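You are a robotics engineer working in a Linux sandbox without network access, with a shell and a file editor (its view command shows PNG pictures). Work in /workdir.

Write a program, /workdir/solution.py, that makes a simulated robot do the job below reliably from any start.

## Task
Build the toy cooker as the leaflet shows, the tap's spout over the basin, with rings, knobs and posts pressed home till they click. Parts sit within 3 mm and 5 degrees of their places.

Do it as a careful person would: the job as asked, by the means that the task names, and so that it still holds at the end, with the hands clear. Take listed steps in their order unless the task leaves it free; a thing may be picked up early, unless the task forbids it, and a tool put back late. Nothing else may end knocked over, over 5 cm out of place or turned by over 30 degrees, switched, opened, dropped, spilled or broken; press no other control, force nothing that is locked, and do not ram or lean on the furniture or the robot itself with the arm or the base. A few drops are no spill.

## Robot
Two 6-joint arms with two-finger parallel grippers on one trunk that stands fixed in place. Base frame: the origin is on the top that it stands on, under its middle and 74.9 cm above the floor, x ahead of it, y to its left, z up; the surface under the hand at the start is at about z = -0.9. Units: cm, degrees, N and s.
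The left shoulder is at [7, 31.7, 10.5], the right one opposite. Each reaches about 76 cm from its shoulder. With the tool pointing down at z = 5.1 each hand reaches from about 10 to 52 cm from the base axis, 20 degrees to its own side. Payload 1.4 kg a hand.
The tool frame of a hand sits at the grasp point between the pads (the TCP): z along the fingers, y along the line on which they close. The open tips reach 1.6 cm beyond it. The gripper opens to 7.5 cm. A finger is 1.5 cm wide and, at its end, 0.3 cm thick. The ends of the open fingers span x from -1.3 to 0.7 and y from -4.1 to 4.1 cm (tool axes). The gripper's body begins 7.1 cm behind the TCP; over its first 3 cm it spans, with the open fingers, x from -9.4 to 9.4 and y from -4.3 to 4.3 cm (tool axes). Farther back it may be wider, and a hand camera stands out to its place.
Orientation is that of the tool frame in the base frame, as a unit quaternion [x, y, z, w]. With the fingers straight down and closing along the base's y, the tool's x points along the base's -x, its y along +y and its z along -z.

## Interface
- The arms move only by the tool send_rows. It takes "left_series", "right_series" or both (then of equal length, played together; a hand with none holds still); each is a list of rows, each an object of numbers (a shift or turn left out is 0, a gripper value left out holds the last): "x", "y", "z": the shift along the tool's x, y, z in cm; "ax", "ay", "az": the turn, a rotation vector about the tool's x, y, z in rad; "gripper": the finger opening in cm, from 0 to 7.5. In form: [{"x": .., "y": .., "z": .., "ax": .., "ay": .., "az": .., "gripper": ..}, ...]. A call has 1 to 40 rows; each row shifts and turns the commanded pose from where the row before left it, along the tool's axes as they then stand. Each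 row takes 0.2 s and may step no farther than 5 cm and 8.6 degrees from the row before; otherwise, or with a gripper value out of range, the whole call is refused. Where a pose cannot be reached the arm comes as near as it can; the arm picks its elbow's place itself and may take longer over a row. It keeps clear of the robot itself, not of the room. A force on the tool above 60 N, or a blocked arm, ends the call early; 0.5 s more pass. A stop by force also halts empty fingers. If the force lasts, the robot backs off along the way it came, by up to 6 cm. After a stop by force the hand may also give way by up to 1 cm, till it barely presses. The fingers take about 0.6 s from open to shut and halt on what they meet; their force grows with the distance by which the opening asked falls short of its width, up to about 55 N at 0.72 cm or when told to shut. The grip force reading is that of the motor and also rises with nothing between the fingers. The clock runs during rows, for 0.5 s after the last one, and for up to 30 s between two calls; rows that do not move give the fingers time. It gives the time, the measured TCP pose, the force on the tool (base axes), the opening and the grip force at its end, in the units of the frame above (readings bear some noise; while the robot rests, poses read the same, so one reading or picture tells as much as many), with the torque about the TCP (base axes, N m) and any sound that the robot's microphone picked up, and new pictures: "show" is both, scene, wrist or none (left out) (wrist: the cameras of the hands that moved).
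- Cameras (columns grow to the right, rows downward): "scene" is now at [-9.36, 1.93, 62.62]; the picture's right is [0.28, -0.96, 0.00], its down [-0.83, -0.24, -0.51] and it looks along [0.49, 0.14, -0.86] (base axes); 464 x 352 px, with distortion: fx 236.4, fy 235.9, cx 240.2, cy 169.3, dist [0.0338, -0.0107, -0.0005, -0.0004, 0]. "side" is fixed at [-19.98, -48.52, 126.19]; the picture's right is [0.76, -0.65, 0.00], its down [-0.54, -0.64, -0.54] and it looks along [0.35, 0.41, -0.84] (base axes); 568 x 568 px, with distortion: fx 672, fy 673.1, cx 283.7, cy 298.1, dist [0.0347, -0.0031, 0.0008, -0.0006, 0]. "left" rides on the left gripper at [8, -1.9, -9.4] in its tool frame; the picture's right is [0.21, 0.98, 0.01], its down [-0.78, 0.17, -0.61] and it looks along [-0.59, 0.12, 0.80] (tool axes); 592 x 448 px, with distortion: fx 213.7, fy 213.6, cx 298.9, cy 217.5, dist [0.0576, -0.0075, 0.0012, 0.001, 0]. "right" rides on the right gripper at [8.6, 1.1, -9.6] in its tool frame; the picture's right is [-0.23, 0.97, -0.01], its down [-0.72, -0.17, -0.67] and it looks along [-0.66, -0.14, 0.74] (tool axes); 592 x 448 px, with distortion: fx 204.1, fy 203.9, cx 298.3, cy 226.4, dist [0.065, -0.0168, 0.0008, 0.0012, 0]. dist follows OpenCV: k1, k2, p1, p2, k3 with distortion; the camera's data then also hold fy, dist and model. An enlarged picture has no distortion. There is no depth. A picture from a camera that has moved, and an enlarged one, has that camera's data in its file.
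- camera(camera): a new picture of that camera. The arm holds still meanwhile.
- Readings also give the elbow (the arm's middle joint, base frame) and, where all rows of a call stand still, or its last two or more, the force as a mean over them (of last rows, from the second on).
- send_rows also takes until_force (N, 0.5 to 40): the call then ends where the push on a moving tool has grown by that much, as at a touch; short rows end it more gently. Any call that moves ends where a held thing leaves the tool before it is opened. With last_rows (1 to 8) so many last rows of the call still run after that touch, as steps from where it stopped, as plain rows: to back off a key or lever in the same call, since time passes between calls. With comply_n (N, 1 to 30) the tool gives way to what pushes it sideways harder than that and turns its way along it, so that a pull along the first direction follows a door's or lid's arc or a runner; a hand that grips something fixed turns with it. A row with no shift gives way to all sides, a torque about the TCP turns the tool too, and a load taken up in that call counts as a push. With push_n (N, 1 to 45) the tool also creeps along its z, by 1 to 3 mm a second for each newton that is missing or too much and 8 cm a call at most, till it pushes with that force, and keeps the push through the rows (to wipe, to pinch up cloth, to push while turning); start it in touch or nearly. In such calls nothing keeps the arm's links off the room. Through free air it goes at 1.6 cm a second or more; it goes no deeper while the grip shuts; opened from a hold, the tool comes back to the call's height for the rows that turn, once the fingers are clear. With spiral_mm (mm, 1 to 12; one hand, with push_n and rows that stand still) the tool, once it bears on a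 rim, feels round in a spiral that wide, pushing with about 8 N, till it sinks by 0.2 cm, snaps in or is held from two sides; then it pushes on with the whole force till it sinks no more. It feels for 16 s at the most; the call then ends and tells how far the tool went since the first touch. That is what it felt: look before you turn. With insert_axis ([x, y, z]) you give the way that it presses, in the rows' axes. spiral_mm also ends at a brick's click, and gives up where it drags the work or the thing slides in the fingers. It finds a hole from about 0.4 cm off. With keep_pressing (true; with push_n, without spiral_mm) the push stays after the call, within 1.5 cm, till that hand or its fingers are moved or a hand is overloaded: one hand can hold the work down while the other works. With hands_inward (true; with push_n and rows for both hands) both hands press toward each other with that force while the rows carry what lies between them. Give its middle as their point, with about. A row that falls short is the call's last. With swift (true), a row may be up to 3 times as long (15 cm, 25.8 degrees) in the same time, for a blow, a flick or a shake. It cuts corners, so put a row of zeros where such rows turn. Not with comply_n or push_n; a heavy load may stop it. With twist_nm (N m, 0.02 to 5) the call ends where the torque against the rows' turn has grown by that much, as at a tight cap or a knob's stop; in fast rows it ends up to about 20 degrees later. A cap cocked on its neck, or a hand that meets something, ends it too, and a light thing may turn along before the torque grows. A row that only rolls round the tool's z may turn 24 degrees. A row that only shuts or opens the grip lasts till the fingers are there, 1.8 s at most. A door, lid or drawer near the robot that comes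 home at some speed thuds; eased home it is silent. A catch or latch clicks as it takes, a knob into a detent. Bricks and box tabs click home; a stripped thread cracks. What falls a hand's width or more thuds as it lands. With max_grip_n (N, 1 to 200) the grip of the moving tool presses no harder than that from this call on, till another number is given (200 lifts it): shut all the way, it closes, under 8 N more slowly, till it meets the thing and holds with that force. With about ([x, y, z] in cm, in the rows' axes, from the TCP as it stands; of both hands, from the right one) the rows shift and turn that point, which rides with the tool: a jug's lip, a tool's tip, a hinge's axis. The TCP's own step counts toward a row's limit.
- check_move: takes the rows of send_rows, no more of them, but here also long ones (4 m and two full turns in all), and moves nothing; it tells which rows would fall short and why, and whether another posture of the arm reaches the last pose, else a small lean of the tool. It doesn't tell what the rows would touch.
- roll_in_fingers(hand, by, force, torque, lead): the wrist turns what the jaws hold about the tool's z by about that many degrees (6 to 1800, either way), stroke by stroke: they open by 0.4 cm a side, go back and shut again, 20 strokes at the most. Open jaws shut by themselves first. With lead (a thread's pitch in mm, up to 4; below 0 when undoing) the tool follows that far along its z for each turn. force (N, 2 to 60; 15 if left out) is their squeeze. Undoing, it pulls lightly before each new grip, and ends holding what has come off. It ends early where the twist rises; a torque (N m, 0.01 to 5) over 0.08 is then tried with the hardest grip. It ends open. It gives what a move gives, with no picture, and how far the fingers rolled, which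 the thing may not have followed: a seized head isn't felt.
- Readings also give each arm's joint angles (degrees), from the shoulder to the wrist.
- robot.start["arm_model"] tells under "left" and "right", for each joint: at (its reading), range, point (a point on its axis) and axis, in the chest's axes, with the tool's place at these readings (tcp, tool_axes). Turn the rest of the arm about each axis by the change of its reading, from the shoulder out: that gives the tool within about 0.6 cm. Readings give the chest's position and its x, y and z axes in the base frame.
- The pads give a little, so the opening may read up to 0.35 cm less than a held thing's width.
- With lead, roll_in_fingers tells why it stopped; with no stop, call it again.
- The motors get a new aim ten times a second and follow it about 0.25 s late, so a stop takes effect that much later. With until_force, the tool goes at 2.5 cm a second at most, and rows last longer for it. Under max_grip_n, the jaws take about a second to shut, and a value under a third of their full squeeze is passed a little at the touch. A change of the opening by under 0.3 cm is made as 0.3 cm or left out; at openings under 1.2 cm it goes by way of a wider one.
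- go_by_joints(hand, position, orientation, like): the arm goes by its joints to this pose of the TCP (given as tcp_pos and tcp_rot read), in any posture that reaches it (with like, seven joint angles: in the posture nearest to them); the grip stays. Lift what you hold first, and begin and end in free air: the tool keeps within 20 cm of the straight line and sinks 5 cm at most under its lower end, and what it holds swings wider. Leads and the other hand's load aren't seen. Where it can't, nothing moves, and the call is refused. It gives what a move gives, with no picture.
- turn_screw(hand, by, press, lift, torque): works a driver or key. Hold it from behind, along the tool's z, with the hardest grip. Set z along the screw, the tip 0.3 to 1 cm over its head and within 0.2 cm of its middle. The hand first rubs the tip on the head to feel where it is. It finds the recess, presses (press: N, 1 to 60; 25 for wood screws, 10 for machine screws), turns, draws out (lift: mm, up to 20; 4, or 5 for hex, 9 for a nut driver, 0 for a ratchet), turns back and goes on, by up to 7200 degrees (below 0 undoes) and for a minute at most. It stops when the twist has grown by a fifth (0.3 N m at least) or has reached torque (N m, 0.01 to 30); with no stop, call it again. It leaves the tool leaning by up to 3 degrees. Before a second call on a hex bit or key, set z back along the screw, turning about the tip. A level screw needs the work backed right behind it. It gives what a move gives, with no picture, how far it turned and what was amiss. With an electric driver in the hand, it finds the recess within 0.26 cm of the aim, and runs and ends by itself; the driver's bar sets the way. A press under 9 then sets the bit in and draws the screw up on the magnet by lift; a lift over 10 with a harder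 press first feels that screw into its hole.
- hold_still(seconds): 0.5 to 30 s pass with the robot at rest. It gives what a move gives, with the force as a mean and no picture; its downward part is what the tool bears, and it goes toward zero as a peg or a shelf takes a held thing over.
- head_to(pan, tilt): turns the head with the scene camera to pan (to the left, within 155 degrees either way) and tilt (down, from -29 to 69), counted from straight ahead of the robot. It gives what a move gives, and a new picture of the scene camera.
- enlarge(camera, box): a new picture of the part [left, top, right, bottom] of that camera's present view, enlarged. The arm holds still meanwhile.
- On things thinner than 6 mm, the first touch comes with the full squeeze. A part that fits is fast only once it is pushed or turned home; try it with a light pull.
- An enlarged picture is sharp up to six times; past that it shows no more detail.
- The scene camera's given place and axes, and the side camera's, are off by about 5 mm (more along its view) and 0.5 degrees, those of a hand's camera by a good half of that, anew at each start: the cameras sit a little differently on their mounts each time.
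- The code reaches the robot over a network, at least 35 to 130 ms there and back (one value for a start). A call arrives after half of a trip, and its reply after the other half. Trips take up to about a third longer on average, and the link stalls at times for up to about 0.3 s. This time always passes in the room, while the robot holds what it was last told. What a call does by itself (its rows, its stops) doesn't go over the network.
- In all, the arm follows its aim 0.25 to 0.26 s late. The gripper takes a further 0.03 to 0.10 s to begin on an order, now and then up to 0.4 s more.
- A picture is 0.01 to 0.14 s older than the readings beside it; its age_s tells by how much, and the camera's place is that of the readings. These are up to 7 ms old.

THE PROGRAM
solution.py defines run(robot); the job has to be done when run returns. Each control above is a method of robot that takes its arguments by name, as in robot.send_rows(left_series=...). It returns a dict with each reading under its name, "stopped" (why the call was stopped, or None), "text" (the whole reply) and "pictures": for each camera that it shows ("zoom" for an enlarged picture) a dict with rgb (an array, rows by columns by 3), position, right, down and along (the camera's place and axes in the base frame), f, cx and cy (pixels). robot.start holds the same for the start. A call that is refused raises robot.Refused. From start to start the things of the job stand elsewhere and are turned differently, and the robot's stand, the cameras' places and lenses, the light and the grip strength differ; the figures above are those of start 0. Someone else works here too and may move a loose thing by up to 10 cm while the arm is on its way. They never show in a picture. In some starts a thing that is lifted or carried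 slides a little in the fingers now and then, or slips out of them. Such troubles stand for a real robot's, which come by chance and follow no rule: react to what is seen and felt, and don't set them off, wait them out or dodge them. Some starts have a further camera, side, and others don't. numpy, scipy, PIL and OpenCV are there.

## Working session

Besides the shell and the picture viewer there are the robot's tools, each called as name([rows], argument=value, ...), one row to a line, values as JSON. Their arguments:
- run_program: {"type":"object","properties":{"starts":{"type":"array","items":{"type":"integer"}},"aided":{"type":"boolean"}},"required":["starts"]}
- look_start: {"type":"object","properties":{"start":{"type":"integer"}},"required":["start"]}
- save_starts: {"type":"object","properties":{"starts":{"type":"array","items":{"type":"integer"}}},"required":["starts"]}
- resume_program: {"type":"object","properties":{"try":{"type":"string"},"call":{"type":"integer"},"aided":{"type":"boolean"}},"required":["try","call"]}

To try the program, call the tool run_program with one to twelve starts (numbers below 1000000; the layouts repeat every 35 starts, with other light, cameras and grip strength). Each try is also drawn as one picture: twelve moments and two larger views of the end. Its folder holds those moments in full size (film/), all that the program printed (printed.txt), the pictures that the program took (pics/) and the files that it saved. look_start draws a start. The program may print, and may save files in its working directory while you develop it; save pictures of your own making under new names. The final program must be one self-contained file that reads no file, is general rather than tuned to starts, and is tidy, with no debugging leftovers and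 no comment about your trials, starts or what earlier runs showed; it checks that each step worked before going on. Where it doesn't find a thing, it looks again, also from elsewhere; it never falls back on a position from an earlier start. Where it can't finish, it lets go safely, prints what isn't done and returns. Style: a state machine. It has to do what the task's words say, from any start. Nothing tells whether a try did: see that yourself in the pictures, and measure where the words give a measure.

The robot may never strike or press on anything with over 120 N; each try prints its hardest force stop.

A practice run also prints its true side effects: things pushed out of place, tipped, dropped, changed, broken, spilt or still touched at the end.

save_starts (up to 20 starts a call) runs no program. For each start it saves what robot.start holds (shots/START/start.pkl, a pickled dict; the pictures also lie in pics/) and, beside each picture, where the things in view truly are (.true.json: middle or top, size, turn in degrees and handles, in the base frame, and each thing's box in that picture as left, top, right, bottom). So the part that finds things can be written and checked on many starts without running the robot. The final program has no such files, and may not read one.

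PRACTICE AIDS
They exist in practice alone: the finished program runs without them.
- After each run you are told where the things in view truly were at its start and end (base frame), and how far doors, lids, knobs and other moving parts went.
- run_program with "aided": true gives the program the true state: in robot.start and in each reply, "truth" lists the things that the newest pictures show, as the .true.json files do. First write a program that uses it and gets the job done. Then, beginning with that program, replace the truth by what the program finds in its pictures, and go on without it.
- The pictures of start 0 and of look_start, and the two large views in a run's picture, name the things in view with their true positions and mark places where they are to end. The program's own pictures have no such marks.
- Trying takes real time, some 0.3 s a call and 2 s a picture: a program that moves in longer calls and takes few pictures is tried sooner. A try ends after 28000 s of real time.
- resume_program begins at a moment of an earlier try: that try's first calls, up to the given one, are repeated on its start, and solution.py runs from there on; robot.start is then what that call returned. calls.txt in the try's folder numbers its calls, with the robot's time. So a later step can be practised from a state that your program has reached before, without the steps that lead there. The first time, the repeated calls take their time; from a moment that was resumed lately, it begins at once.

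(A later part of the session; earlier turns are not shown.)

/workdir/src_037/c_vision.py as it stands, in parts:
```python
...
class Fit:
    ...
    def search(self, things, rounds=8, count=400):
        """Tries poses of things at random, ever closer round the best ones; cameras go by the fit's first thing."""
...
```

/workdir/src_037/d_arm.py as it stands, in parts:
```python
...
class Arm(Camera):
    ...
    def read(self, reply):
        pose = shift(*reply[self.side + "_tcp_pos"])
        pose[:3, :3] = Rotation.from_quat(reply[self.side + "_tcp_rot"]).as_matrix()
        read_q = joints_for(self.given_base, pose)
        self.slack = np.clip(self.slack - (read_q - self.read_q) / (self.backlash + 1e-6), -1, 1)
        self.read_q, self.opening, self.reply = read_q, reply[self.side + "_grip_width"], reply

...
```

```bash
cd /workdir && cat src/b_parts.py | sed -n 1,333p
```

```text
# ---------------------------------------------------------------- the parts

CHAMFER, CLICK_FORCE = 0.15, 48                         # the hardest push for a click, in N
BLOCK = dict(long=27.0, wide=17.0, high=6.5, body=6.1, basin=2.44, tap=1.2, post_long=2.46, post_wide=1.86)
BASIN = dict(high=2.6, rim=2.8, inner=2.15, body=2.39, sunk=1.8, foot=0.28)
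TAP = dict(tenon=1.14, sunk=1.6, collar=1.7, neck=0.72, column=0.66, high=4.8, arm=3.99, out=3.3, pipe=0.43,
           nozzle=2.62, bend=0.62)
RING = dict(high=1.5, radius=2.7, first=0.645, pitch=0.342, fillet=0.07)
KNOB = dict(high=2.0, radius=1.4, dot=0.5, fillet=0.46)
POST = dict(long=2.4, wide=1.8, shoulder=12.7, high=14.3, pin=0.5, groove=0.665, sunk=2.2)
BOARD = dict(long=22.1, thick=0.6, high=10.4, bevel=0.07)
PLANK = dict(long=27.0, wide=4.0, high=1.6, hole=0.62)
REST = dict(long=25.0, wide=9.0, high=2.2, floor=0.6, post_x=8.5, post_y=-2.2, board_y=2.4, play=0.24)
LEAFLET = dict(long=42.0, deep=19.3, high=26.5)

# The leaflet's steps in their order: the kind of part, and its place from the middle of the block's top.
STEPS = (("basin", (7.0, -0.6, -BASIN["sunk"])),
         ("tap", (7.0, 4.0, 0)),
         ("ring", (-8.8, 0.3, 0)), ("ring", (-2.0, 0.3, 0)),
         ("red knob", (-8.8, -6.0, 0)), ("red knob", (-2.0, -6.0, 0)), ("blue knob", (7.0, -6.0, 0)),
         ("post", (-11.8, 6.9, -POST["sunk"])), ("post", (11.8, 6.9, -POST["sunk"])),
         ("board", (0, 6.9, 0)),
         ("plank", (0, 6.9, POST["shoulder"] - POST["sunk"])))
BASIN_STEP, TAP_STEP = STEPS[:2]


class Kind:
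    """What all parts of one kind share: the outline that cameras see, the bulk, and the ways to hold them.

    The methods take the lengths of the nominal toy and store them multiplied by its scale.
    """

    def __init__(self, name, colour, scale, folds=1, entry=0.0, drop=0.0, clicks=False, squeeze=200):
        self.name, self.colour, self.scale, self.clicks = name, colour, scale, clicks
        self.entry = entry * scale                      # how far the part goes in from the first touch
        self.drop = drop * scale                        # how far above its seat it may be let go
        self.headroom = 1.1                             # how far above the first touch it is free of everything
        self.squeeze = squeeze                          # the hardest grip that it gets, in N
        self.round = folds > 4
        self.contrast = 0.7 if name == "tap" else 1     # it mirrors the table, and so shows less of its outline
        self.twins = turn(Z, np.arange(folds) * 2 * np.pi / folds)
        self.marks, self.tubes, self.boxes, self.solids = [], [], [], []
        self.grasps, self.settles, self.widths, self.costs, self.lies = [], [], [], [], []
        self.skirt = np.zeros((0, 3))                   # points beside a large thing that do not have its colour

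    def line(self, a, b, count):
        a, b = np.array(a) * self.scale, np.array(b) * self.scale
        self.marks += [(a + (b - a) * (i + 1) / (count + 1), unit(b - a)) for i in range(count)]

    def rectangle(self, x, y, z, long, wide, step):
        for k in (-0.5, 0.5):
            self.line((x - long / 2, y + k * wide, z), (x + long / 2, y + k * wide, z), int(long / step))
            self.line((x + k * long, y - wide / 2, z), (x + k * long, y + wide / 2, z), int(wide / step))

    def circle(self, x, y, z, radius, count):
        for a in np.arange(count) * 2 * np.pi / count:
            c, s = np.cos(a), np.sin(a)
            self.marks.append((np.array([x + radius * c, y + radius * s, z]) * self.scale, np.array([-s, c, 0])))

    def tube(self, a, b, radius, count):
        self.tubes.append((np.array(a) * self.scale, np.array(b) * self.scale, radius * self.scale, count))

    def bulk(self, x, y, low, high, long, wide, sides=4):
        """An upright prism, with that many sides, that hides things and must not be run into."""
        middle, half = np.array([[x, y, (low + high) / 2], [long / 2, wide / 2, (high - low) / 2]]) * self.scale
        self.boxes.append((middle, half))
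        self.solids.append(prism(middle, half, sides))

    def cuboid(self, low, high, long, wide, step):
        self.bulk(0, 0, low, high, long, wide)
        for z in (low, high):
            self.rectangle(0, 0, z, long, wide, step)
        for x, y in grid((-long / 2, long / 2), (-wide / 2, wide / 2)):
            self.line((x, y, low), (x, y, high), int((high - low) / step))

    def cylinder(self, low, high, radius, count):
        self.bulk(0, 0, low, high, 2 * radius, 2 * radius, 12)
        self.tube((0, 0, low), (0, 0, high), radius, count)

    def grasp(self, point, swing, tilt, beyond, width, cost, lie=np.eye(4), skew=None):
        """A grasp from above whose fingertips reach that far beyond the point, tilted about the closing line.

        The hand may also come askew by that turn either way; the pads or the table then set the part square.
        """
        skews = [np.eye(4)] if skew is None else [np.eye(4), skew, inverse(skew)]
        self.settles += [len(self.grasps)] * len(skews)
        for askew, more in zip(skews, (0, 2.5, 2.5)):
            self.grasps.append(shift(*np.array(point) * self.scale) @ inverse(lie) @ turn(Z, swing * DEG) @ askew
                               @ turn(Y, -tilt * DEG) @ POINTING_DOWN @ shift(z=beyond - FINGER_TIP))
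            self.widths.append(width * self.scale)
            self.costs.append(cost + more)

    def finish(self, *lies):
        """Takes the turns in which the part can lie on a table, the usual one first."""
        self.points, self.directions = (np.array(v) for v in zip(*self.marks))
        self.grasps, self.widths, self.costs = np.array(self.grasps), np.array(self.widths), np.array(self.costs)
        self.corners = np.vstack([middle + half * CUBE for middle, half in self.boxes])
        self.middle = (self.corners.min(0) + self.corners.max(0)) / 2
        self.radius, self.lengthwise = length(self.corners - self.middle).max(), np.ptp(self.corners, axis=0).argmax()
        self.large = self.radius > 6
        for lie in lies:
            lowest = carry(lie, self.outline(self.middle + 99 * lie[0, :3])[0] - self.middle)[:, 2].min()
            self.lies.append(shift(z=-lowest) @ lie @ shift(*-self.middle))
        balls = []
        for middle, half in self.boxes:
            r = np.clip(half.min(), 0.6, 1.4)
            spans = [np.linspace(-h, h, int(np.ceil(h / r * 0.8)) + 1) for h in np.maximum(half - 0.8 * r, 0)]
            balls += [(*(middle + p), r) for p in grid(*spans)]
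        self.balls = np.array(balls)
        low, high = self.corners.min(0), self.corners.max(0)
        cloud = low + (high - low) * (np.arange(1500)[:, None] * (0.8192, 0.6710, 0.5497) % 1)
        self.skin = cloud[hidden(cloud, cloud + 1e-3, self.solids, 0.08)][:60]      # points that lie within the part
        return self

    def stands(self, lies, step):
        """The ways in which the part can lie like this, that many degrees apart."""
        return [turn(Z, yaw * DEG) @ lie for lie in lies
                for yaw in range(0, 360 // (len(self.twins) if abs(lie[2, 2]) > 0.9 else 1) - 5, step)]

    def outline(self, eye):
        """The points and directions of the edges, with the flanks of round bodies as seen from that point."""
        points, directions = [self.points], [self.directions]
        for a, b, radius, count in self.tubes:
            axis = unit(b - a)
            toward = eye - a - axis * ((eye - a) @ axis)
            near = radius / max(length(toward), radius)
            along = a + np.outer(np.arange(1, count + 1) / (count + 1), b - a) + radius * near * unit(toward)
            aside = radius * np.sqrt(1 - near ** 2) * np.cross(axis, unit(toward))
            points += [along + aside, along - aside]
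            directions.append(np.tile(axis, (2 * count, 1)))
        return np.vstack(points), np.vstack(directions)

    def nearest_twin(self, pose, to):
        """Of the poses in which the part looks the same as in this one, the nearest to another."""
        if self.round:
            between = inverse(pose) @ to
            return pose @ turn(Z, np.arctan2(between[1, 0] - between[0, 1], between[0, 0] + between[1, 1]))
        twins = pose @ self.twins
        return twins[gap(twins, to)[1].argmin()]


def prism(middle, half, sides=4):
    """The planes (normal and offset, negative inside) of an upright prism."""
    angles = np.arange(sides) * 2 * np.pi / sides
    normals = np.vstack([np.c_[np.cos(angles), np.sin(angles), 0 * angles], [[0, 0, 1], [0, 0, -1]]])
    reach = length(normals * half) * np.where(normals[:, 2] == 0, 1 if sides == 4 else np.cos(np.pi / sides), 1)
    return np.c_[normals, -reach - normals @ middle]


UPRIGHT, ON_ITS_SIDE, UPSIDE_DOWN = np.eye(4), turn(Y, np.pi / 2), turn(Y, np.pi)


def make_block(scale):
    d, kind = BLOCK, Kind("block", "wood", scale)
    kind.cuboid(-d["body"], 0, d["long"], d["wide"], 0.8)
    kind.circle(0, 0, -d["high"], 1, 4)                 # where its feet meet the table
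    for name, (x, y, _) in STEPS:
        if name == "basin":
            kind.circle(x, y, 0, d["basin"], 32)
        elif name == "tap":
            kind.rectangle(x, y, 0, d["tap"], d["tap"], 0.29)
        elif name == "post":
            kind.rectangle(x, y, 0, d["post_long"], d["post_wide"], 0.35)
        elif name == "ring" or "knob" in name:
            radius, high = (0.7, 0.95) if name == "ring" else (0.5, 1.25)
            kind.circle(x, y, high, radius - CHAMFER, 8)
            kind.tube((x, y, 0), (x, y, high - CHAMFER), radius, 3)
            kind.bulk(x, y, 0, high - CHAMFER, 2 * radius, 2 * radius, 8)
    x, y, _ = BASIN_STEP[1]
    for toward, wall, cost in ((0, d["long"] / 2 - x, 0), (-90, d["wide"] / 2 + y, 1.5)):
        width = wall - 0.8 * d["basin"]                 # one finger in the basin's hole, the other outside
        for swing, tilt in grid((toward + 90, toward - 90), (0, 12, 24, 36, -12)):
            tips = np.array([x, y, -1.5]) + carry(turn(Z, toward * DEG), np.array([[wall - width / 2, 0, 0]]))[0]
            tips += (0.022 * tilt - 0.6) * turn(Z, swing * DEG)[:3, 0]
            kind.grasp(tips, swing, tilt, 0, width, cost + (tilt / 25) ** 2)
    return kind.finish(UPRIGHT)


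def add_round_grasps(kind, low, high, radius):
    for tilt in (0, 8, 16, 24, 32, 40, 46, -10, -20, -30, -36):
        tip = low + (0.3 + 0.7 * abs(np.sin(tilt * DEG))) / kind.scale
        kind.grasp((0, 0, tip), 0, tilt, 0, 2 * radius, (tilt / 25) ** 2)
    for tilt in (45, 90, 180, -35, -90, -125):                          # these roll it over, a quarter turn at a time
        kind.grasp((0, 0, high / 2), 0, tilt, 0.3, 2 * radius, 3, skew=turn(Y, 10 * DEG) if tilt % 90 else None)


def make_basin(scale):
    d, kind = BASIN, Kind("basin", "metal", scale, 24, BASIN["sunk"], 0.4, squeeze=20)
    kind.cylinder(d["foot"], d["sunk"], d["body"], 4)
    kind.tube((0, 0, d["sunk"]), (0, 0, d["high"]), d["rim"], 3)
    kind.bulk(0, 0, d["sunk"], d["high"] - 0.05, 2 * d["rim"], 2 * d["rim"], 12)
    kind.circle(0, 0, 0, d["body"] - d["foot"], 12)
    for z, radius in ((d["foot"], d["body"]), (d["sunk"], d["rim"]), (d["high"] - 0.04, d["rim"] - 0.04),
                      (d["high"], d["inner"])):
        kind.circle(0, 0, z, radius, 36)
    add_round_grasps(kind, d["sunk"] - 0.3, d["high"], d["rim"])
    return kind.finish(UPRIGHT, UPSIDE_DOWN)


def make_ring(scale):
    d, kind = RING, Kind("ring", "striped", scale, 24, 0.95, clicks=True)
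    kind.cylinder(0, d["high"] - d["fillet"], d["radius"], 3)
    kind.circle(0, 0, 0, d["radius"], 32)
    kind.circle(0, 0, d["high"] - d["fillet"], d["radius"] - d["fillet"], 32)
    for i in range(6):
        kind.circle(0, 0, d["high"], d["first"] + i * d["pitch"], 8 + 3 * i)
    add_round_grasps(kind, 0, d["high"], d["radius"])
    return kind.finish(UPRIGHT, UPSIDE_DOWN)


def make_knob(scale, colour):
    d, kind = KNOB, Kind(colour + " knob", colour, scale, 24, 1.25, clicks=True)
    kind.cylinder(0, d["high"] - d["fillet"], d["radius"], 5)
    kind.bulk(0, 0, d["high"] - d["fillet"], d["high"], *[2 * (d["radius"] - d["fillet"])] * 2, 8)
    kind.circle(0, 0, 0, d["radius"], 28)
    kind.circle(0, 0, d["high"] - 0.3 * d["fillet"], d["radius"] - 0.3 * d["fillet"], 24)
    kind.circle(0, 0, d["high"], d["dot"], 16)
    add_round_grasps(kind, 0.1, d["high"], d["radius"])
    return kind.finish(UPRIGHT, ON_ITS_SIDE, UPSIDE_DOWN)


def make_tap(scale):
    """The origin lies under the collar, and the spout points along -y."""
    d, kind = TAP, Kind("tap", "metal", scale, 1, TAP["sunk"], 0.7, squeeze=35)
    kind.cuboid(CHAMFER - d["sunk"], 0, d["tenon"], d["tenon"], 0.2)
    kind.rectangle(0, 0, -d["sunk"], *[d["tenon"] - 2 * CHAMFER] * 2, 0.2)
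    kind.cuboid(0, d["neck"], d["collar"], d["collar"], 0.35)
    kind.cylinder(d["neck"], d["high"], d["column"], 14)
    kind.circle(0, 0, d["high"], d["column"] - 0.05, 14)
    bend = [(0, d["bend"] * (1 - np.sin(a)) - d["out"], d["arm"] - d["bend"] * (1 - np.cos(a)))
            for a in np.arange(0, 91, 30) * DEG]
    pipe = [(0, -d["column"], d["arm"]), *bend, (0, -d["out"], d["nozzle"])]
    for a, b, count in zip(pipe, pipe[1:], (8, 1, 1, 1, 3)):
        kind.tube(a, b, d["pipe"], count)
    kind.circle(0, -d["out"], d["nozzle"], d["pipe"], 8)
    kind.bulk(0, -d["out"] / 2, d["arm"] - 0.3, d["arm"] + 0.3, 0.55, d["out"] - 0.3)
    kind.bulk(0, -d["out"], d["nozzle"], d["arm"] - 0.3, 2 * d["pipe"], 2 * d["pipe"], 8)
    span, sides = d["column"] + d["out"] + d["pipe"], (turn(Y, 93 * DEG), turn(Y, -93 * DEG))
    for lie, flip in itertools.product(sides, (0, 180)):
        downhill = lie[2, 0] * (1 if flip else -1)

        def add(point, swing, tilt, width, cost, skew=None):
            beyond = (0.75 * scale - 0.25 - 0.7 * abs(np.sin(tilt * DEG))) / np.cos(tilt * DEG)
            kind.grasp(point, swing + flip, tilt, beyond, width, cost, lie, skew)

        for tilt in (0, 15, -15) + ((28, 36, 41, 45, 48, -28) if downhill < 0 else (-22, -27, -31, -33, -35, 30, 42)):
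            z = 3.1 if tilt < -20 else 2.85 + 0.4 * np.sign(downhill) * ramp(tilt, 15, 45)
            add((0, d["column"] - span / 2, z), 0, tilt, span, 1.0)     # the pad's lowest corner meets the nozzle
        for tilt in (0, 20, 38, -20):
            add((0, 0, -0.7), 0, tilt, 0.6 * d["tenon"] + 0.4 * d["collar"], 2.0, turn(Z, 20 * DEG))
            add((0, 0, 1.8), 0, tilt, 2 * d["column"], 2.0, turn(Z, 20 * DEG))
            add((0, 0.2 - d["out"], 3.55), 90, tilt, d["arm"] + d["pipe"] - d["nozzle"], 2.5, turn(Z, 20 * DEG))
    for swing, tilt in grid((90, -90), (0, 12, 24, 36, 46, 52, 58, 75, 93, 110, -12, -24, -36, -45, -60, -93, -110)):
        kind.grasp((0, 0, 3.2), swing, tilt, 0.8 if abs(tilt) < 50 else 0.3, 2 * d["column"], min((tilt / 30) ** 2, 3))
    for swing, tilt in grid((0, 180), (0, 8, 16, 26, -12)):
        kind.grasp((0, d["column"] - span / 2, 3.0), swing, tilt, 1.4, span, 0.8 + (tilt / 30) ** 2)
        kind.grasp((0, 0, 3.0), swing + 90, tilt, 1.4, 2 * d["column"], 0.5 + (tilt / 30) ** 2)
    return kind.finish(*sides, turn(X, 52 * DEG), turn(X, -93 * DEG))


def make_post(scale):
    d, kind = POST, Kind("post", "wood", scale, 2, POST["sunk"], clicks=True)
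    kind.cuboid(CHAMFER, d["shoulder"], d["long"], d["wide"], 0.35)
    kind.rectangle(0, 0, 0, d["long"] - 2 * CHAMFER, d["wide"] - 2 * CHAMFER, 0.5)
    for x, y in grid((-d["long"] / 2, d["long"] / 2), (-d["groove"] / 2, d["groove"] / 2)):
        kind.line((x, y, d["sunk"]), (x, y, d["shoulder"]), 20)
        kind.line((x, y, d["sunk"]), (x, 0, d["sunk"]), 3)
    kind.cylinder(d["shoulder"], d["high"] - CHAMFER, d["pin"], 3)
    kind.circle(0, 0, d["high"], d["pin"] - CHAMFER, 10)
    tilts = 0, 10, 18, 25, 32, 40, 48, 56, 66, 74, 82, 125, -20, -35, -45, -60, -90
    for swing, tilt, z in grid((0, 90), tilts, (11.3, 9.3, 7)):
        kind.grasp((0, 0, z), swing, tilt, 1.3 if abs(tilt) < 42 else 0.4, d["long"] if swing else d["wide"],
                   min((tilt / 35) ** 2, 5.5) + swing / 120 + (0.4 if z > 11 else 0))
    return kind.finish(turn(X, np.pi / 2), ON_ITS_SIDE, UPRIGHT)


def make_board(scale):
    d, kind = BOARD, Kind("board", "teal", scale, 2, POST["shoulder"] - POST["sunk"], 1.5)
    kind.headroom = (POST["high"] - POST["shoulder"]) * scale + 0.7      # it has to pass between the posts' pins
    kind.cuboid(0, d["high"] - d["bevel"] / 2, d["long"] - d["bevel"], d["thick"] - d["bevel"], 0.55)
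    for x, tilt, deep in grid(np.arange(-4, 5) * 2.4, (20, 27, 34, 41, 48, 55, 62, -25, -35, -45), (1.0, 2.0, 3.0)):
        kind.grasp((x, 0, d["high"] - deep), 0, tilt, 1.2, d["thick"], (tilt / 45) ** 2 + (x / 6) ** 2 + 0.6 / deep,
                   skew=turn(X, 3.5 * DEG) if abs(x) < 5 and 30 < tilt < 50 else None)
    return kind.finish(turn(X, np.pi / 2))


def make_plank(scale):
    d, kind = PLANK, Kind("plank", "red", scale, 2, POST["high"] - POST["shoulder"])
    kind.cuboid(0, d["high"], d["long"], d["wide"], 0.5)
    for name, (x, _, _) in STEPS:
        if name == "post":
            kind.circle(x, 0, d["high"], d["hole"], 14)
    for x, tilt in grid((-7, -3.5, 0, 3.5), (0, 10, 17, 24, 31, 38, 45, -15, -25, -34)):
        tip, cost = (0.3 + 0.7 * abs(np.sin(tilt * DEG))) / scale, (tilt / 30) ** 2 + (x / 4) ** 2
        kind.grasp((x, 0, tip), 0, tilt, 0, d["wide"], cost)
        kind.grasp((x, 0, tip + 0.4), 0, tilt, 0, d["wide"], cost + 1, skew=turn(X, 7 * DEG))
    return kind.finish(UPRIGHT)


def make_rest(scale):
    d, kind = REST, Kind("rest", "grey", scale)
    kind.cuboid(0, d["high"], d["long"], d["wide"], 0.7)
    kind.rectangle(0, d["post_y"], d["high"], 1.25, 1.25, 0.3)
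    for x in -d["post_x"], d["post_x"]:
        kind.rectangle(x, d["post_y"], d["high"], POST["long"] + d["play"], POST["wide"] + d["play"], 0.33)
    return kind.finish(UPRIGHT)


def make_leaflet(scale):
    """A card folded to a roof whose ridge runs along x; the printed side faces -y."""
    d, kind = LEAFLET, Kind("leaflet", "grey", scale)
    for x, z in grid((-0.5, 0.5), (0, 1)):
        foot, ridge = (x * d["long"], -d["deep"] / 2, 0), (x * d["long"], 0, d["high"])
        kind.line(foot, ridge, 12)
        kind.line((0, *(ridge if z else foot)[1:]), ridge if z else foot, 16)
    for low in np.arange(8) / 8:
        kind.bulk(0, 0, low * d["high"], (low + 1 / 8) * d["high"], d["long"], (1 - low) * d["deep"])
    kind.finish(UPRIGHT)
    face = scale * np.array([[d["long"], 0, 0], [0, d["deep"] / 2, d["high"]], [0, -d["deep"] / 2, 0]])
    kind.skin = grid(np.linspace(-0.46, 0.46, 10), (0.04, 0.15, 0.3, 0.5), [1]) @ face
    kind.skin = np.vstack([kind.skin, kind.skin * (0.8, 1, 0)])         # the card also hides the table under it
    kind.skirt = np.vstack([grid(np.linspace(-0.5, 0.5, 10), [-0.07], [1]),
                            grid((-0.55, 0.55), (0.03, 0.15, 0.3), [1])]) @ face
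    kind.solids = []
    return kind


def make_kinds(scale):
    kinds = [make(scale) for make in (make_block, make_rest, make_basin, make_tap, make_ring, make_post,
                                      make_board, make_plank)]
    return {kind.name: kind for kind in kinds + [make_knob(scale, "red"), make_knob(scale, "blue")]}
```

```bash
cd /workdir && ls runs | sed 's/_start.*//' | uniq | tr '\n' ' '; ./py <<'E'
import glob,re,collections
st=collections.defaultdict(list)
for f in sorted(glob.glob('/workdir/runs/0[23]*/notes.txt')):
    L=open(f).read().split('\n'); c=None; s=None
    for i,l in enumerate(L):
        m=re.search(r' L (\d+\.\d+)',l)
        if m: s=float(m[1])/27
        if 'CHOSE' in l: c=l
        if '] width' in l and c and 'CHOSE tap' in c and s:
            w=l.split(); got,want=float(w[3]),float(w[4]); g=int(c.split()[6])
            tr=''
            for l2 in L[i+1:i+200]:
                if 'TROUBLE' in l2: tr=l2.split('TROUBLE')[1][:50]; break
                if '== SURVEY' in l2: break
            st[(round(want/s,1), g<182)].append((f.split('/')[3],g,got,tr))
for k,v in sorted(st.items()):
    print(k,len(v),'bad',[x for x in v if x[3]], [ (x[0][:3],x[1]) for x in v if not x[3]] if len(v)<12 else '')
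E
```

```text
003 004 005 006 007 008 009 010 011 012 013 014 015 016 018 019 020 021 022 023 024 025 026 027 028 029 030 031 032 033 034 035 036 037 (1.3, False) 66 bad [] 
(1.3, True) 9 bad [('033_start156', 77, 1.78, ' the fingers did not get hold of the tap')] [('022', 67), ('029', 22), ('031', 76), ('031', 76), ('035', 76), ('035', 122), ('036', 76), ('036', 77)]
(1.4, True) 10 bad [] [('022', 55), ('022', 55), ('029', 56), ('031', 55), ('031', 19), ('034', 82), ('035', 55), ('035', 82), ('036', 56), ('036', 55)]
(1.8, True) 7 bad [('037_start244', 80, 0.0, ' the fingers did not get hold of the tap')] [('022', 70), ('029', 35), ('029', 61), ('031', 34), ('034', 61), ('036', 115)]
(4.4, False) 17 bad [] 
(4.4, True) 136 bad [('033_start149', 53, 1.19, ' the fingers did not get hold of the tap'), ('034_start178', 6, 4.22, ' the tap has slipped out of the fingers'), ('034_start187', 4, 4.16, ' the tap has slipped out of the fingers'), ('034_start196', 53, 3.78, ' the tap has slipped out of the fingers'), ('034_start202', 6, 4.1, ' the tap has slipped out of the fingers'), ('035_start211', 53, 4.57, ' the tap has slipped out of the fingers'), ('035_start214', 50, 4.26, ' the tap has slipped out of the fingers'), ('035_start217', 47, 4.19, ' the tap has slipped out of the fingers'), ('035_start220', 50, 4.5, ' the tap has slipped out of the fingers'), ('036_start224', 53, 4.05, ' stopped in row 6 (right hand): the held thing lef'), ('036_start231', 53, 3.8, ' stopped in row 7 (left hand): the held thing left'), ('037_start237', 7, 4.1, ' stopped in row 4 (left hand): the held thing left'), ('037_start237', 1, 4.1, ' stopped in row 4 (left hand): the held thing left')] 
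```

```bash
cd /workdir && ./nt 037_start237 | grep -v "confirm\|review" | cut -c1-170 | tail -48; echo; grep -n "knob" runs/037_start234/notes.txt | grep -v confirm | cut -c1-150 | tail -22
```

```text
[151 44] SEATED basin 0.03 -0.00 0.2 False
[163 48] CHOSE tap 9.7 left 7 socket tilt 58
[178 48] STOPPED stopped in row 4 (left hand): the held thing left the tool; the commanded pose is now the measured one
[178 48] TROUBLE stopped in row 4 (left hand): the held thing left the tool; the commanded pose is now the measured one
[195 49] recall tap 0.02
[196 49] recall tap 0.16
[197 54] FOUND tap [50.79 42.74 -0.16] 0.57 [-1. -0. -0.06] table
[198 57] CHOSE tap 16.2 left 1 table tilt 108
[212 58] STOPPED stopped in row 4 (left hand): the held thing left the tool; the commanded pose is now the measured one
[212 58] TROUBLE stopped in row 4 (left hand): the held thing left the tool; the commanded pose is now the measured one
[229 59] recall tap 0.62
[230 59] recall tap 0.00
[230 62] FOUND tap [51.18 41.43 -0.12] 0.62 [-1. -0. -0.05] table
[231 65] CHOSE tap 16.7 left 8 table tilt 123
[262 69] CHOSE tap 12.7 right 3 socket tilt 71
[297 71] urge 1.0 1.0 N [0.08 0.15 0.62] [-0.6 -1.1 0.8]
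[298 71] urge 1.6 1.6 N [0.09 0.16 0.6 ] [0.4 1.4 1.1]
[299 71] urge 2.2 2.2 N [0.06 0.15 0.57] [-0.4 0.6 2.4]
[300 71] urge 2.8 2.8 N [0.06 0.13 0.56] [1.9 3.8 2.2]
[321 72] urge 1.0 1.0 N [0.01 0.09 0.43] [0.8 -0.3 0.5]
[322 72] urge 1.6 1.6 N [-0.02 0.02 0.16] [0. 0.5 0.9]
[346 74] CHOSE tap 2.9 left 199 home tilt 0
[398 80] SEATED tap 0.04 -0.04 0.6 False
[410 81] CHOSE ring 2.2 left 1 home tilt 8
[417 82] TROUBLE the ring is not where it was
[433 83] recall ring 0.00
[434 83] FOUND ring [18.42 5.92 -0.21] 0.77  table
[436 84] CHOSE ring 2.5 left 0 home tilt 0
[475 87] SEATED ring 0.00 0.02 0.3 True
[483 88] CHOSE ring 6.1 right 5 home tilt 40
[529 90] SEATED ring 0.10 0.02 0.2 True
[537 92] CHOSE red knob 2.1 left 1 home tilt 8
[595 95] SEATED red knob 0.01 -0.02 1.3 True
[602 96] CHOSE red knob 2.1 left 0 home tilt 0
[649 98] SEATED red knob 0.02 0.00 0.8 True
[655 99] CHOSE blue knob 2.1 left 0 home tilt 0
[695 101] SEATED blue knob 0.02 0.01 0.6 True
[700 102] CHOSE post 1.8 left 7 home tilt 18
[720 105] rest stays 0.81 178 [-0.01 0.03 -0.02 0.05 -0.01 -0.09]
[758 107] SEATED post 0.04 -0.04 0.2 True
[763 108] CHOSE post 1.1 left 6 home tilt 18
[783 110] rest stays 0.79 148 [0.01 -0.02 -0.03 0.02 -0. -0.07]
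[822 113] SEATED post 0.02 -0.07 0.2 True
[827 113] CHOSE board 1.3 left 120 home tilt 34
[848 115] rest stays 0.85 137 [-0.11 0.08 -0.02 0.04 -0.02 0.27]
[902 119] SEATED board 0.04 0.19 0.1 False
[907 119] CHOSE plank 3.4 left 100 home tilt 38
[958 123] SEATED plank 0.09 -0.27 0.4 False

51:[78 30] FOUND blue knob [ 22.48 -39.47   0.49] 0.61 [0. 0. 1.] table
296:[457 164] CHOSE red knob 2.4 right 2 home tilt 16
298:[460 164] locate red knob q 0.65 c 0.85 [0.04 0.04 0.09 0.   0.   0.  ] ['0.65']
299:[464 164] locate red knob q 0.67 c 0.90 [-0.04  0.04  0.02  0.    0.    0.  ] ['0.67']
324:[499 166] SEATED red knob 0.06 -0.03 0.8 True
332:[505 167] CHOSE red knob 3.0 right 3 home tilt 24
334:[508 167] locate red knob q 0.65 c 0.83 [ 0.14 -0.07  0.09  0.    0.    0.  ] ['0.65']
335:[512 167] locate red knob q 0.68 c 0.94 [-0.09 -0.01  0.01  0.    0.    0.  ] ['0.68']
374:[566 170] SEATED red knob 0.01 0.01 0.4 False
386:[591 171] SEATED red knob 0.02 0.03 0.4 False
398:[616 172] SEATED red knob 0.03 0.02 0.5 False
402:[622 173]   review red knob 0.58 0.00
407:[622 173] CHOSE blue knob 1.9 right 0 home tilt 0
409:[625 173] locate blue knob q 0.65 c 0.80 [-0.01  0.07  0.01  0.    0.    0.  ] ['0.65']
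410:[629 173] locate blue knob q 0.64 c 0.83 [-0.01 -0.02 -0.02  0.    0.    0.  ] ['0.64']
434:[662 176] SEATED blue knob 0.19 0.09 0.6 True
437:[667 176]   review red knob 0.59 0.58
483:[734 182]   review red knob 0.58 0.59
528:[798 187]   review red knob 0.62 0.59
584:[877 193]   review red knob 0.62 0.62
620:[932 197]   review red knob 0.68 0.62
630:[941 198]   review red knob 0.67 0.68
```

```bash
cd /workdir && sed -n 332,398p runs/037_start234/notes.txt | cut -c1-150; grep -c "HEARD" runs/037_start234/notes.txt; grep HEARD runs/037_start234/notes.txt
```

```text
[505 167] CHOSE red knob 3.0 right 3 home tilt 24
[505 167] == TAKE
[508 167] locate red knob q 0.65 c 0.83 [ 0.14 -0.07  0.09  0.    0.    0.  ] ['0.65']
[512 167] locate red knob q 0.68 c 0.94 [-0.09 -0.01  0.01  0.    0.    0.  ] ['0.68']
[516 167] at grasp [ 0.22 -0.04  0.3   0.06  0.22  0.2 ]
[517 167] width 2.55 2.64 [ 0.35 -0.01  0.14 -0.05  0.46  0.17]
[519 167] == PLACE
[525 168] measure q 0.76 0.52 n 312 94 blk [-0.   -0.07 -0.01 -0.12  0.   -0.03] part [-0.04 -0.03  0.1  -0.18  0.18 -0.  ]
[525 168] measure q 0.75 0.54 n 312 92 blk [-0.   -0.07 -0.01 -0.12 -0.   -0.03] part [-0.12 -0.1   0.15 -0.66  0.77  0.02]
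[529 169] measure q 0.77 0.60 n 315 94 blk [ 0.01  0.05 -0.01  0.01  0.01 -0.  ] part [-0.03  0.01  0.06 -0.28  0.31  0.07]
[529 169] measure q 0.79 0.60 n 315 94 blk [ 0.01  0.06 -0.01  0.02 -0.01  0.01] part [-0.05 -0.01  0.07 -0.45  0.49  0.07]
[530 169]   enter [ 0.08  0.05  1.16  0.06  0.15 -0.04] 0.21 [0.  0.3 0.5]
[531 169]   enter [-0.09  0.01  0.88  0.05  0.23  0.05] 0.00 [2.2 3.8 1.5]
[532 169]   enter [ 0.02  0.03  0.9   0.04  0.03 -0.01] 0.09 [-0.4 -0.3  0.7]
[533 169]   enter [ 0.   -0.    0.69  0.05  0.02 -0.05] 0.06 [ 0.4  1.2 -0.6]
[534 169]   enter [ 0.   -0.    0.63  0.04  0.04 -0.05] 0.18 [-0.2  1.2  1.3]
[535 169]   enter [ 0.01  0.08  0.44  0.16 -0.17  0.09] 0.17 [ 1.6  0.7 -1. ]
[536 169]   enter [ 0.03  0.03  0.32  0.04 -0.22  0.07] 0.23 [ 1.3 -0.2  2.6]
[537 169]   enter [-0.08 -0.03  0.03 -0.05 -0.07  0.13] 0.11 [ 0.3  0.1 -0.3]
[538 169]   enter [-0.    0.01 -0.18 -0.05 -0.07  0.13] 0.21 [0.7 0.5 0. ]
[539 169]   enter [ 0.14  0.02 -0.22  0.12 -0.37  0.  ] 0.46 [ 0.5 -0.7  1.5]
[540 169]   enter [ 0.14 -0.02 -0.22  0.08 -0.49 -0.06] 0.76 [-0.8 -0.5  4.7]
[541 169]   urge 1.0 4.1 N [-0.01 -0.1   0.28] [ 0.3  0.9 -0.5]
[542 169]   lower [-0.04 -0.08  0.46 -0.18  0.38 -0.22] -0.01 [-0.1  0.2  0.1]
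[543 169]   lower [ 0.01 -0.01  0.2   0.04  0.03 -0.16] 0.18 [0.7 0.9 0.4]
[544 169]   lower [-0.01 -0.04  0.06  0.05 -0.06 -0.17] 0.34 [1.  3.2 2.9]
[545 169]   lower [-0.02 -0.    0.08  0.1  -0.12 -0.14] 0.66 [-0.6  0.8  4.6]
[546 169]   lower [-0.01  0.02  0.06  0.13 -0.18  0.17] 0.94 [-0.2 -2.9  5.8]
[547 169]   lower [-0.02  0.01  0.05  0.11 -0.27  0.12] 1.22 [-1.1 -0.9  8.3]
[548 169]   lower [-0.01  0.02  0.03  0.12 -0.28  0.12] 1.51 [-0.9 -2.2 11.8]
[549 169]   push 6 [-0.9 -0.6  8.2] [-0.17, 0.03, -0.04] 0 46 1.6
[550 169]   push 12 [-1.7 -4.2 10.5] [-0.01, 0.1, 0.04] 0 47 3.0
[551 169]   push 18 [-0.1 -2.8 17.9] [-0.06, -0.09, -0.03] 0 47 8.1
[552 169]   push 24 [ 0.2  1.6 21.6] [-0.04, -0.09, 0.02] 0 47 12.2
[553 169]   push 30 [ 0.   0.9 30.7] [-0.08, -0.14, -0.01] 0 47 15.1
[554 169]   push 36 [-0.5 -1.4 33.4] [0.05, -0.22, -0.05] 0 47 17.0
[555 169]   push 42 [-0.3 -0.6 43.2] [0.07, -0.25, -0.07] 0 48 21.7
[556 169]   push 48 [ 0.2  1.2 44.4] [-0.04, -0.23, -0.01] 0 47 23.6
[561 170] measure q 0.77 0.61 n 238 94 blk [-0.03  0.02  0.01  0.02  0.06 -0.09] part [-0.04 -0.02  0.03 -0.08 -0.03  0.04]
[562 170] HEARD snap
[563 170] == CHECK
[566 170] measure q 0.80 0.70 n 270 144 blk [-0.   -0.03  0.01 -0.05 -0.05  0.07] part [-0.   -0.02  0.02 -0.22  0.33  0.07]
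[566 170] SEATED red knob 0.01 0.01 0.4 False
[566 170] == PRESS
[578 171]   push 6 [0.6 1.7 6.3] [-0.07, 0.01, 0.03] 0 65 1.2
[579 171]   push 12 [-0.4 -1.5 11.2] [-0.1, -0.02, -0.02] 0 64 1.6
[580 171]   push 18 [-0.7 -2.5 15.7] [-0.13, -0.05, 0.06] 0 64 3.1
[581 171]   push 24 [ 0.7  0.6 25.3] [-0.13, 0.0, 0.03] 0 65 5.1
[582 171]   push 30 [-1.5 -0.4 27.3] [-0.09, -0.05, 0.01] 0 63 6.9
[583 171]   push 36 [ 0.2  0.1 33.7] [-0.1, -0.03, 0.04] 0 63 9.5
[584 171]   push 42 [ 0.3  1.1 42.4] [-0.17, -0.02, -0.01] 0 62 12.4
[585 171]   push 48 [ 0.2  1.4 48. ] [-0.31, -0.05, -0.04] 0 62 14.7
[588 171] == CHECK
[591 171] measure q 0.72 0.69 n 265 196 blk [-0.07 -0.02 -0.   -0.    0.    0.12] part [-0.06 -0.02  0.01 -0.11 -0.09  0.12]
[591 171] SEATED red knob 0.02 0.03 0.4 False
[591 171] == PRESS
[603 171]   push 6 [-0.4 -0.5  5.1] [-0.1, -0.02, 0.04] 0 65 1.2
[604 171]   push 12 [ 1.1  0.1 12.6] [-0.06, 0.04, 0.05] 0 65 1.2
[605 171]   push 18 [ 0.3  0.1 17. ] [-0.06, -0.05, 0.03] 0 65 3.1
[606 171]   push 24 [ 0.5  0.6 23. ] [-0.2, 0.01, -0.03] 0 65 5.5
[607 172]   push 30 [-0.2 -0.8 28.2] [-0.14, -0.01, 0.01] 0 63 8.1
[608 172]   push 36 [-0.8 -1.1 34.8] [-0.12, -0.02, 0.01] 0 64 10.4
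[609 172]   push 42 [ 0.3  0.2 41.4] [-0.11, -0.01, 0.0] 0 63 12.4
[610 172]   push 48 [ 1.   0.3 48.3] [-0.17, -0.03, 0.03] 0 63 14.7
[613 172] == CHECK
[616 172] measure q 0.73 0.68 n 266 196 blk [ 0.01 -0.02  0.01  0.02  0.03 -0.07] part [ 0.02 -0.01  0.01  0.02  0.12 -0.07]
[616 172] SEATED red knob 0.03 0.02 0.5 False
7
[385 158] HEARD snap
[442 162] HEARD snap
[492 165] HEARD snap
[562 170] HEARD snap
[654 175] HEARD snap
[722 181] HEARD snap
[786 186] HEARD snap
```

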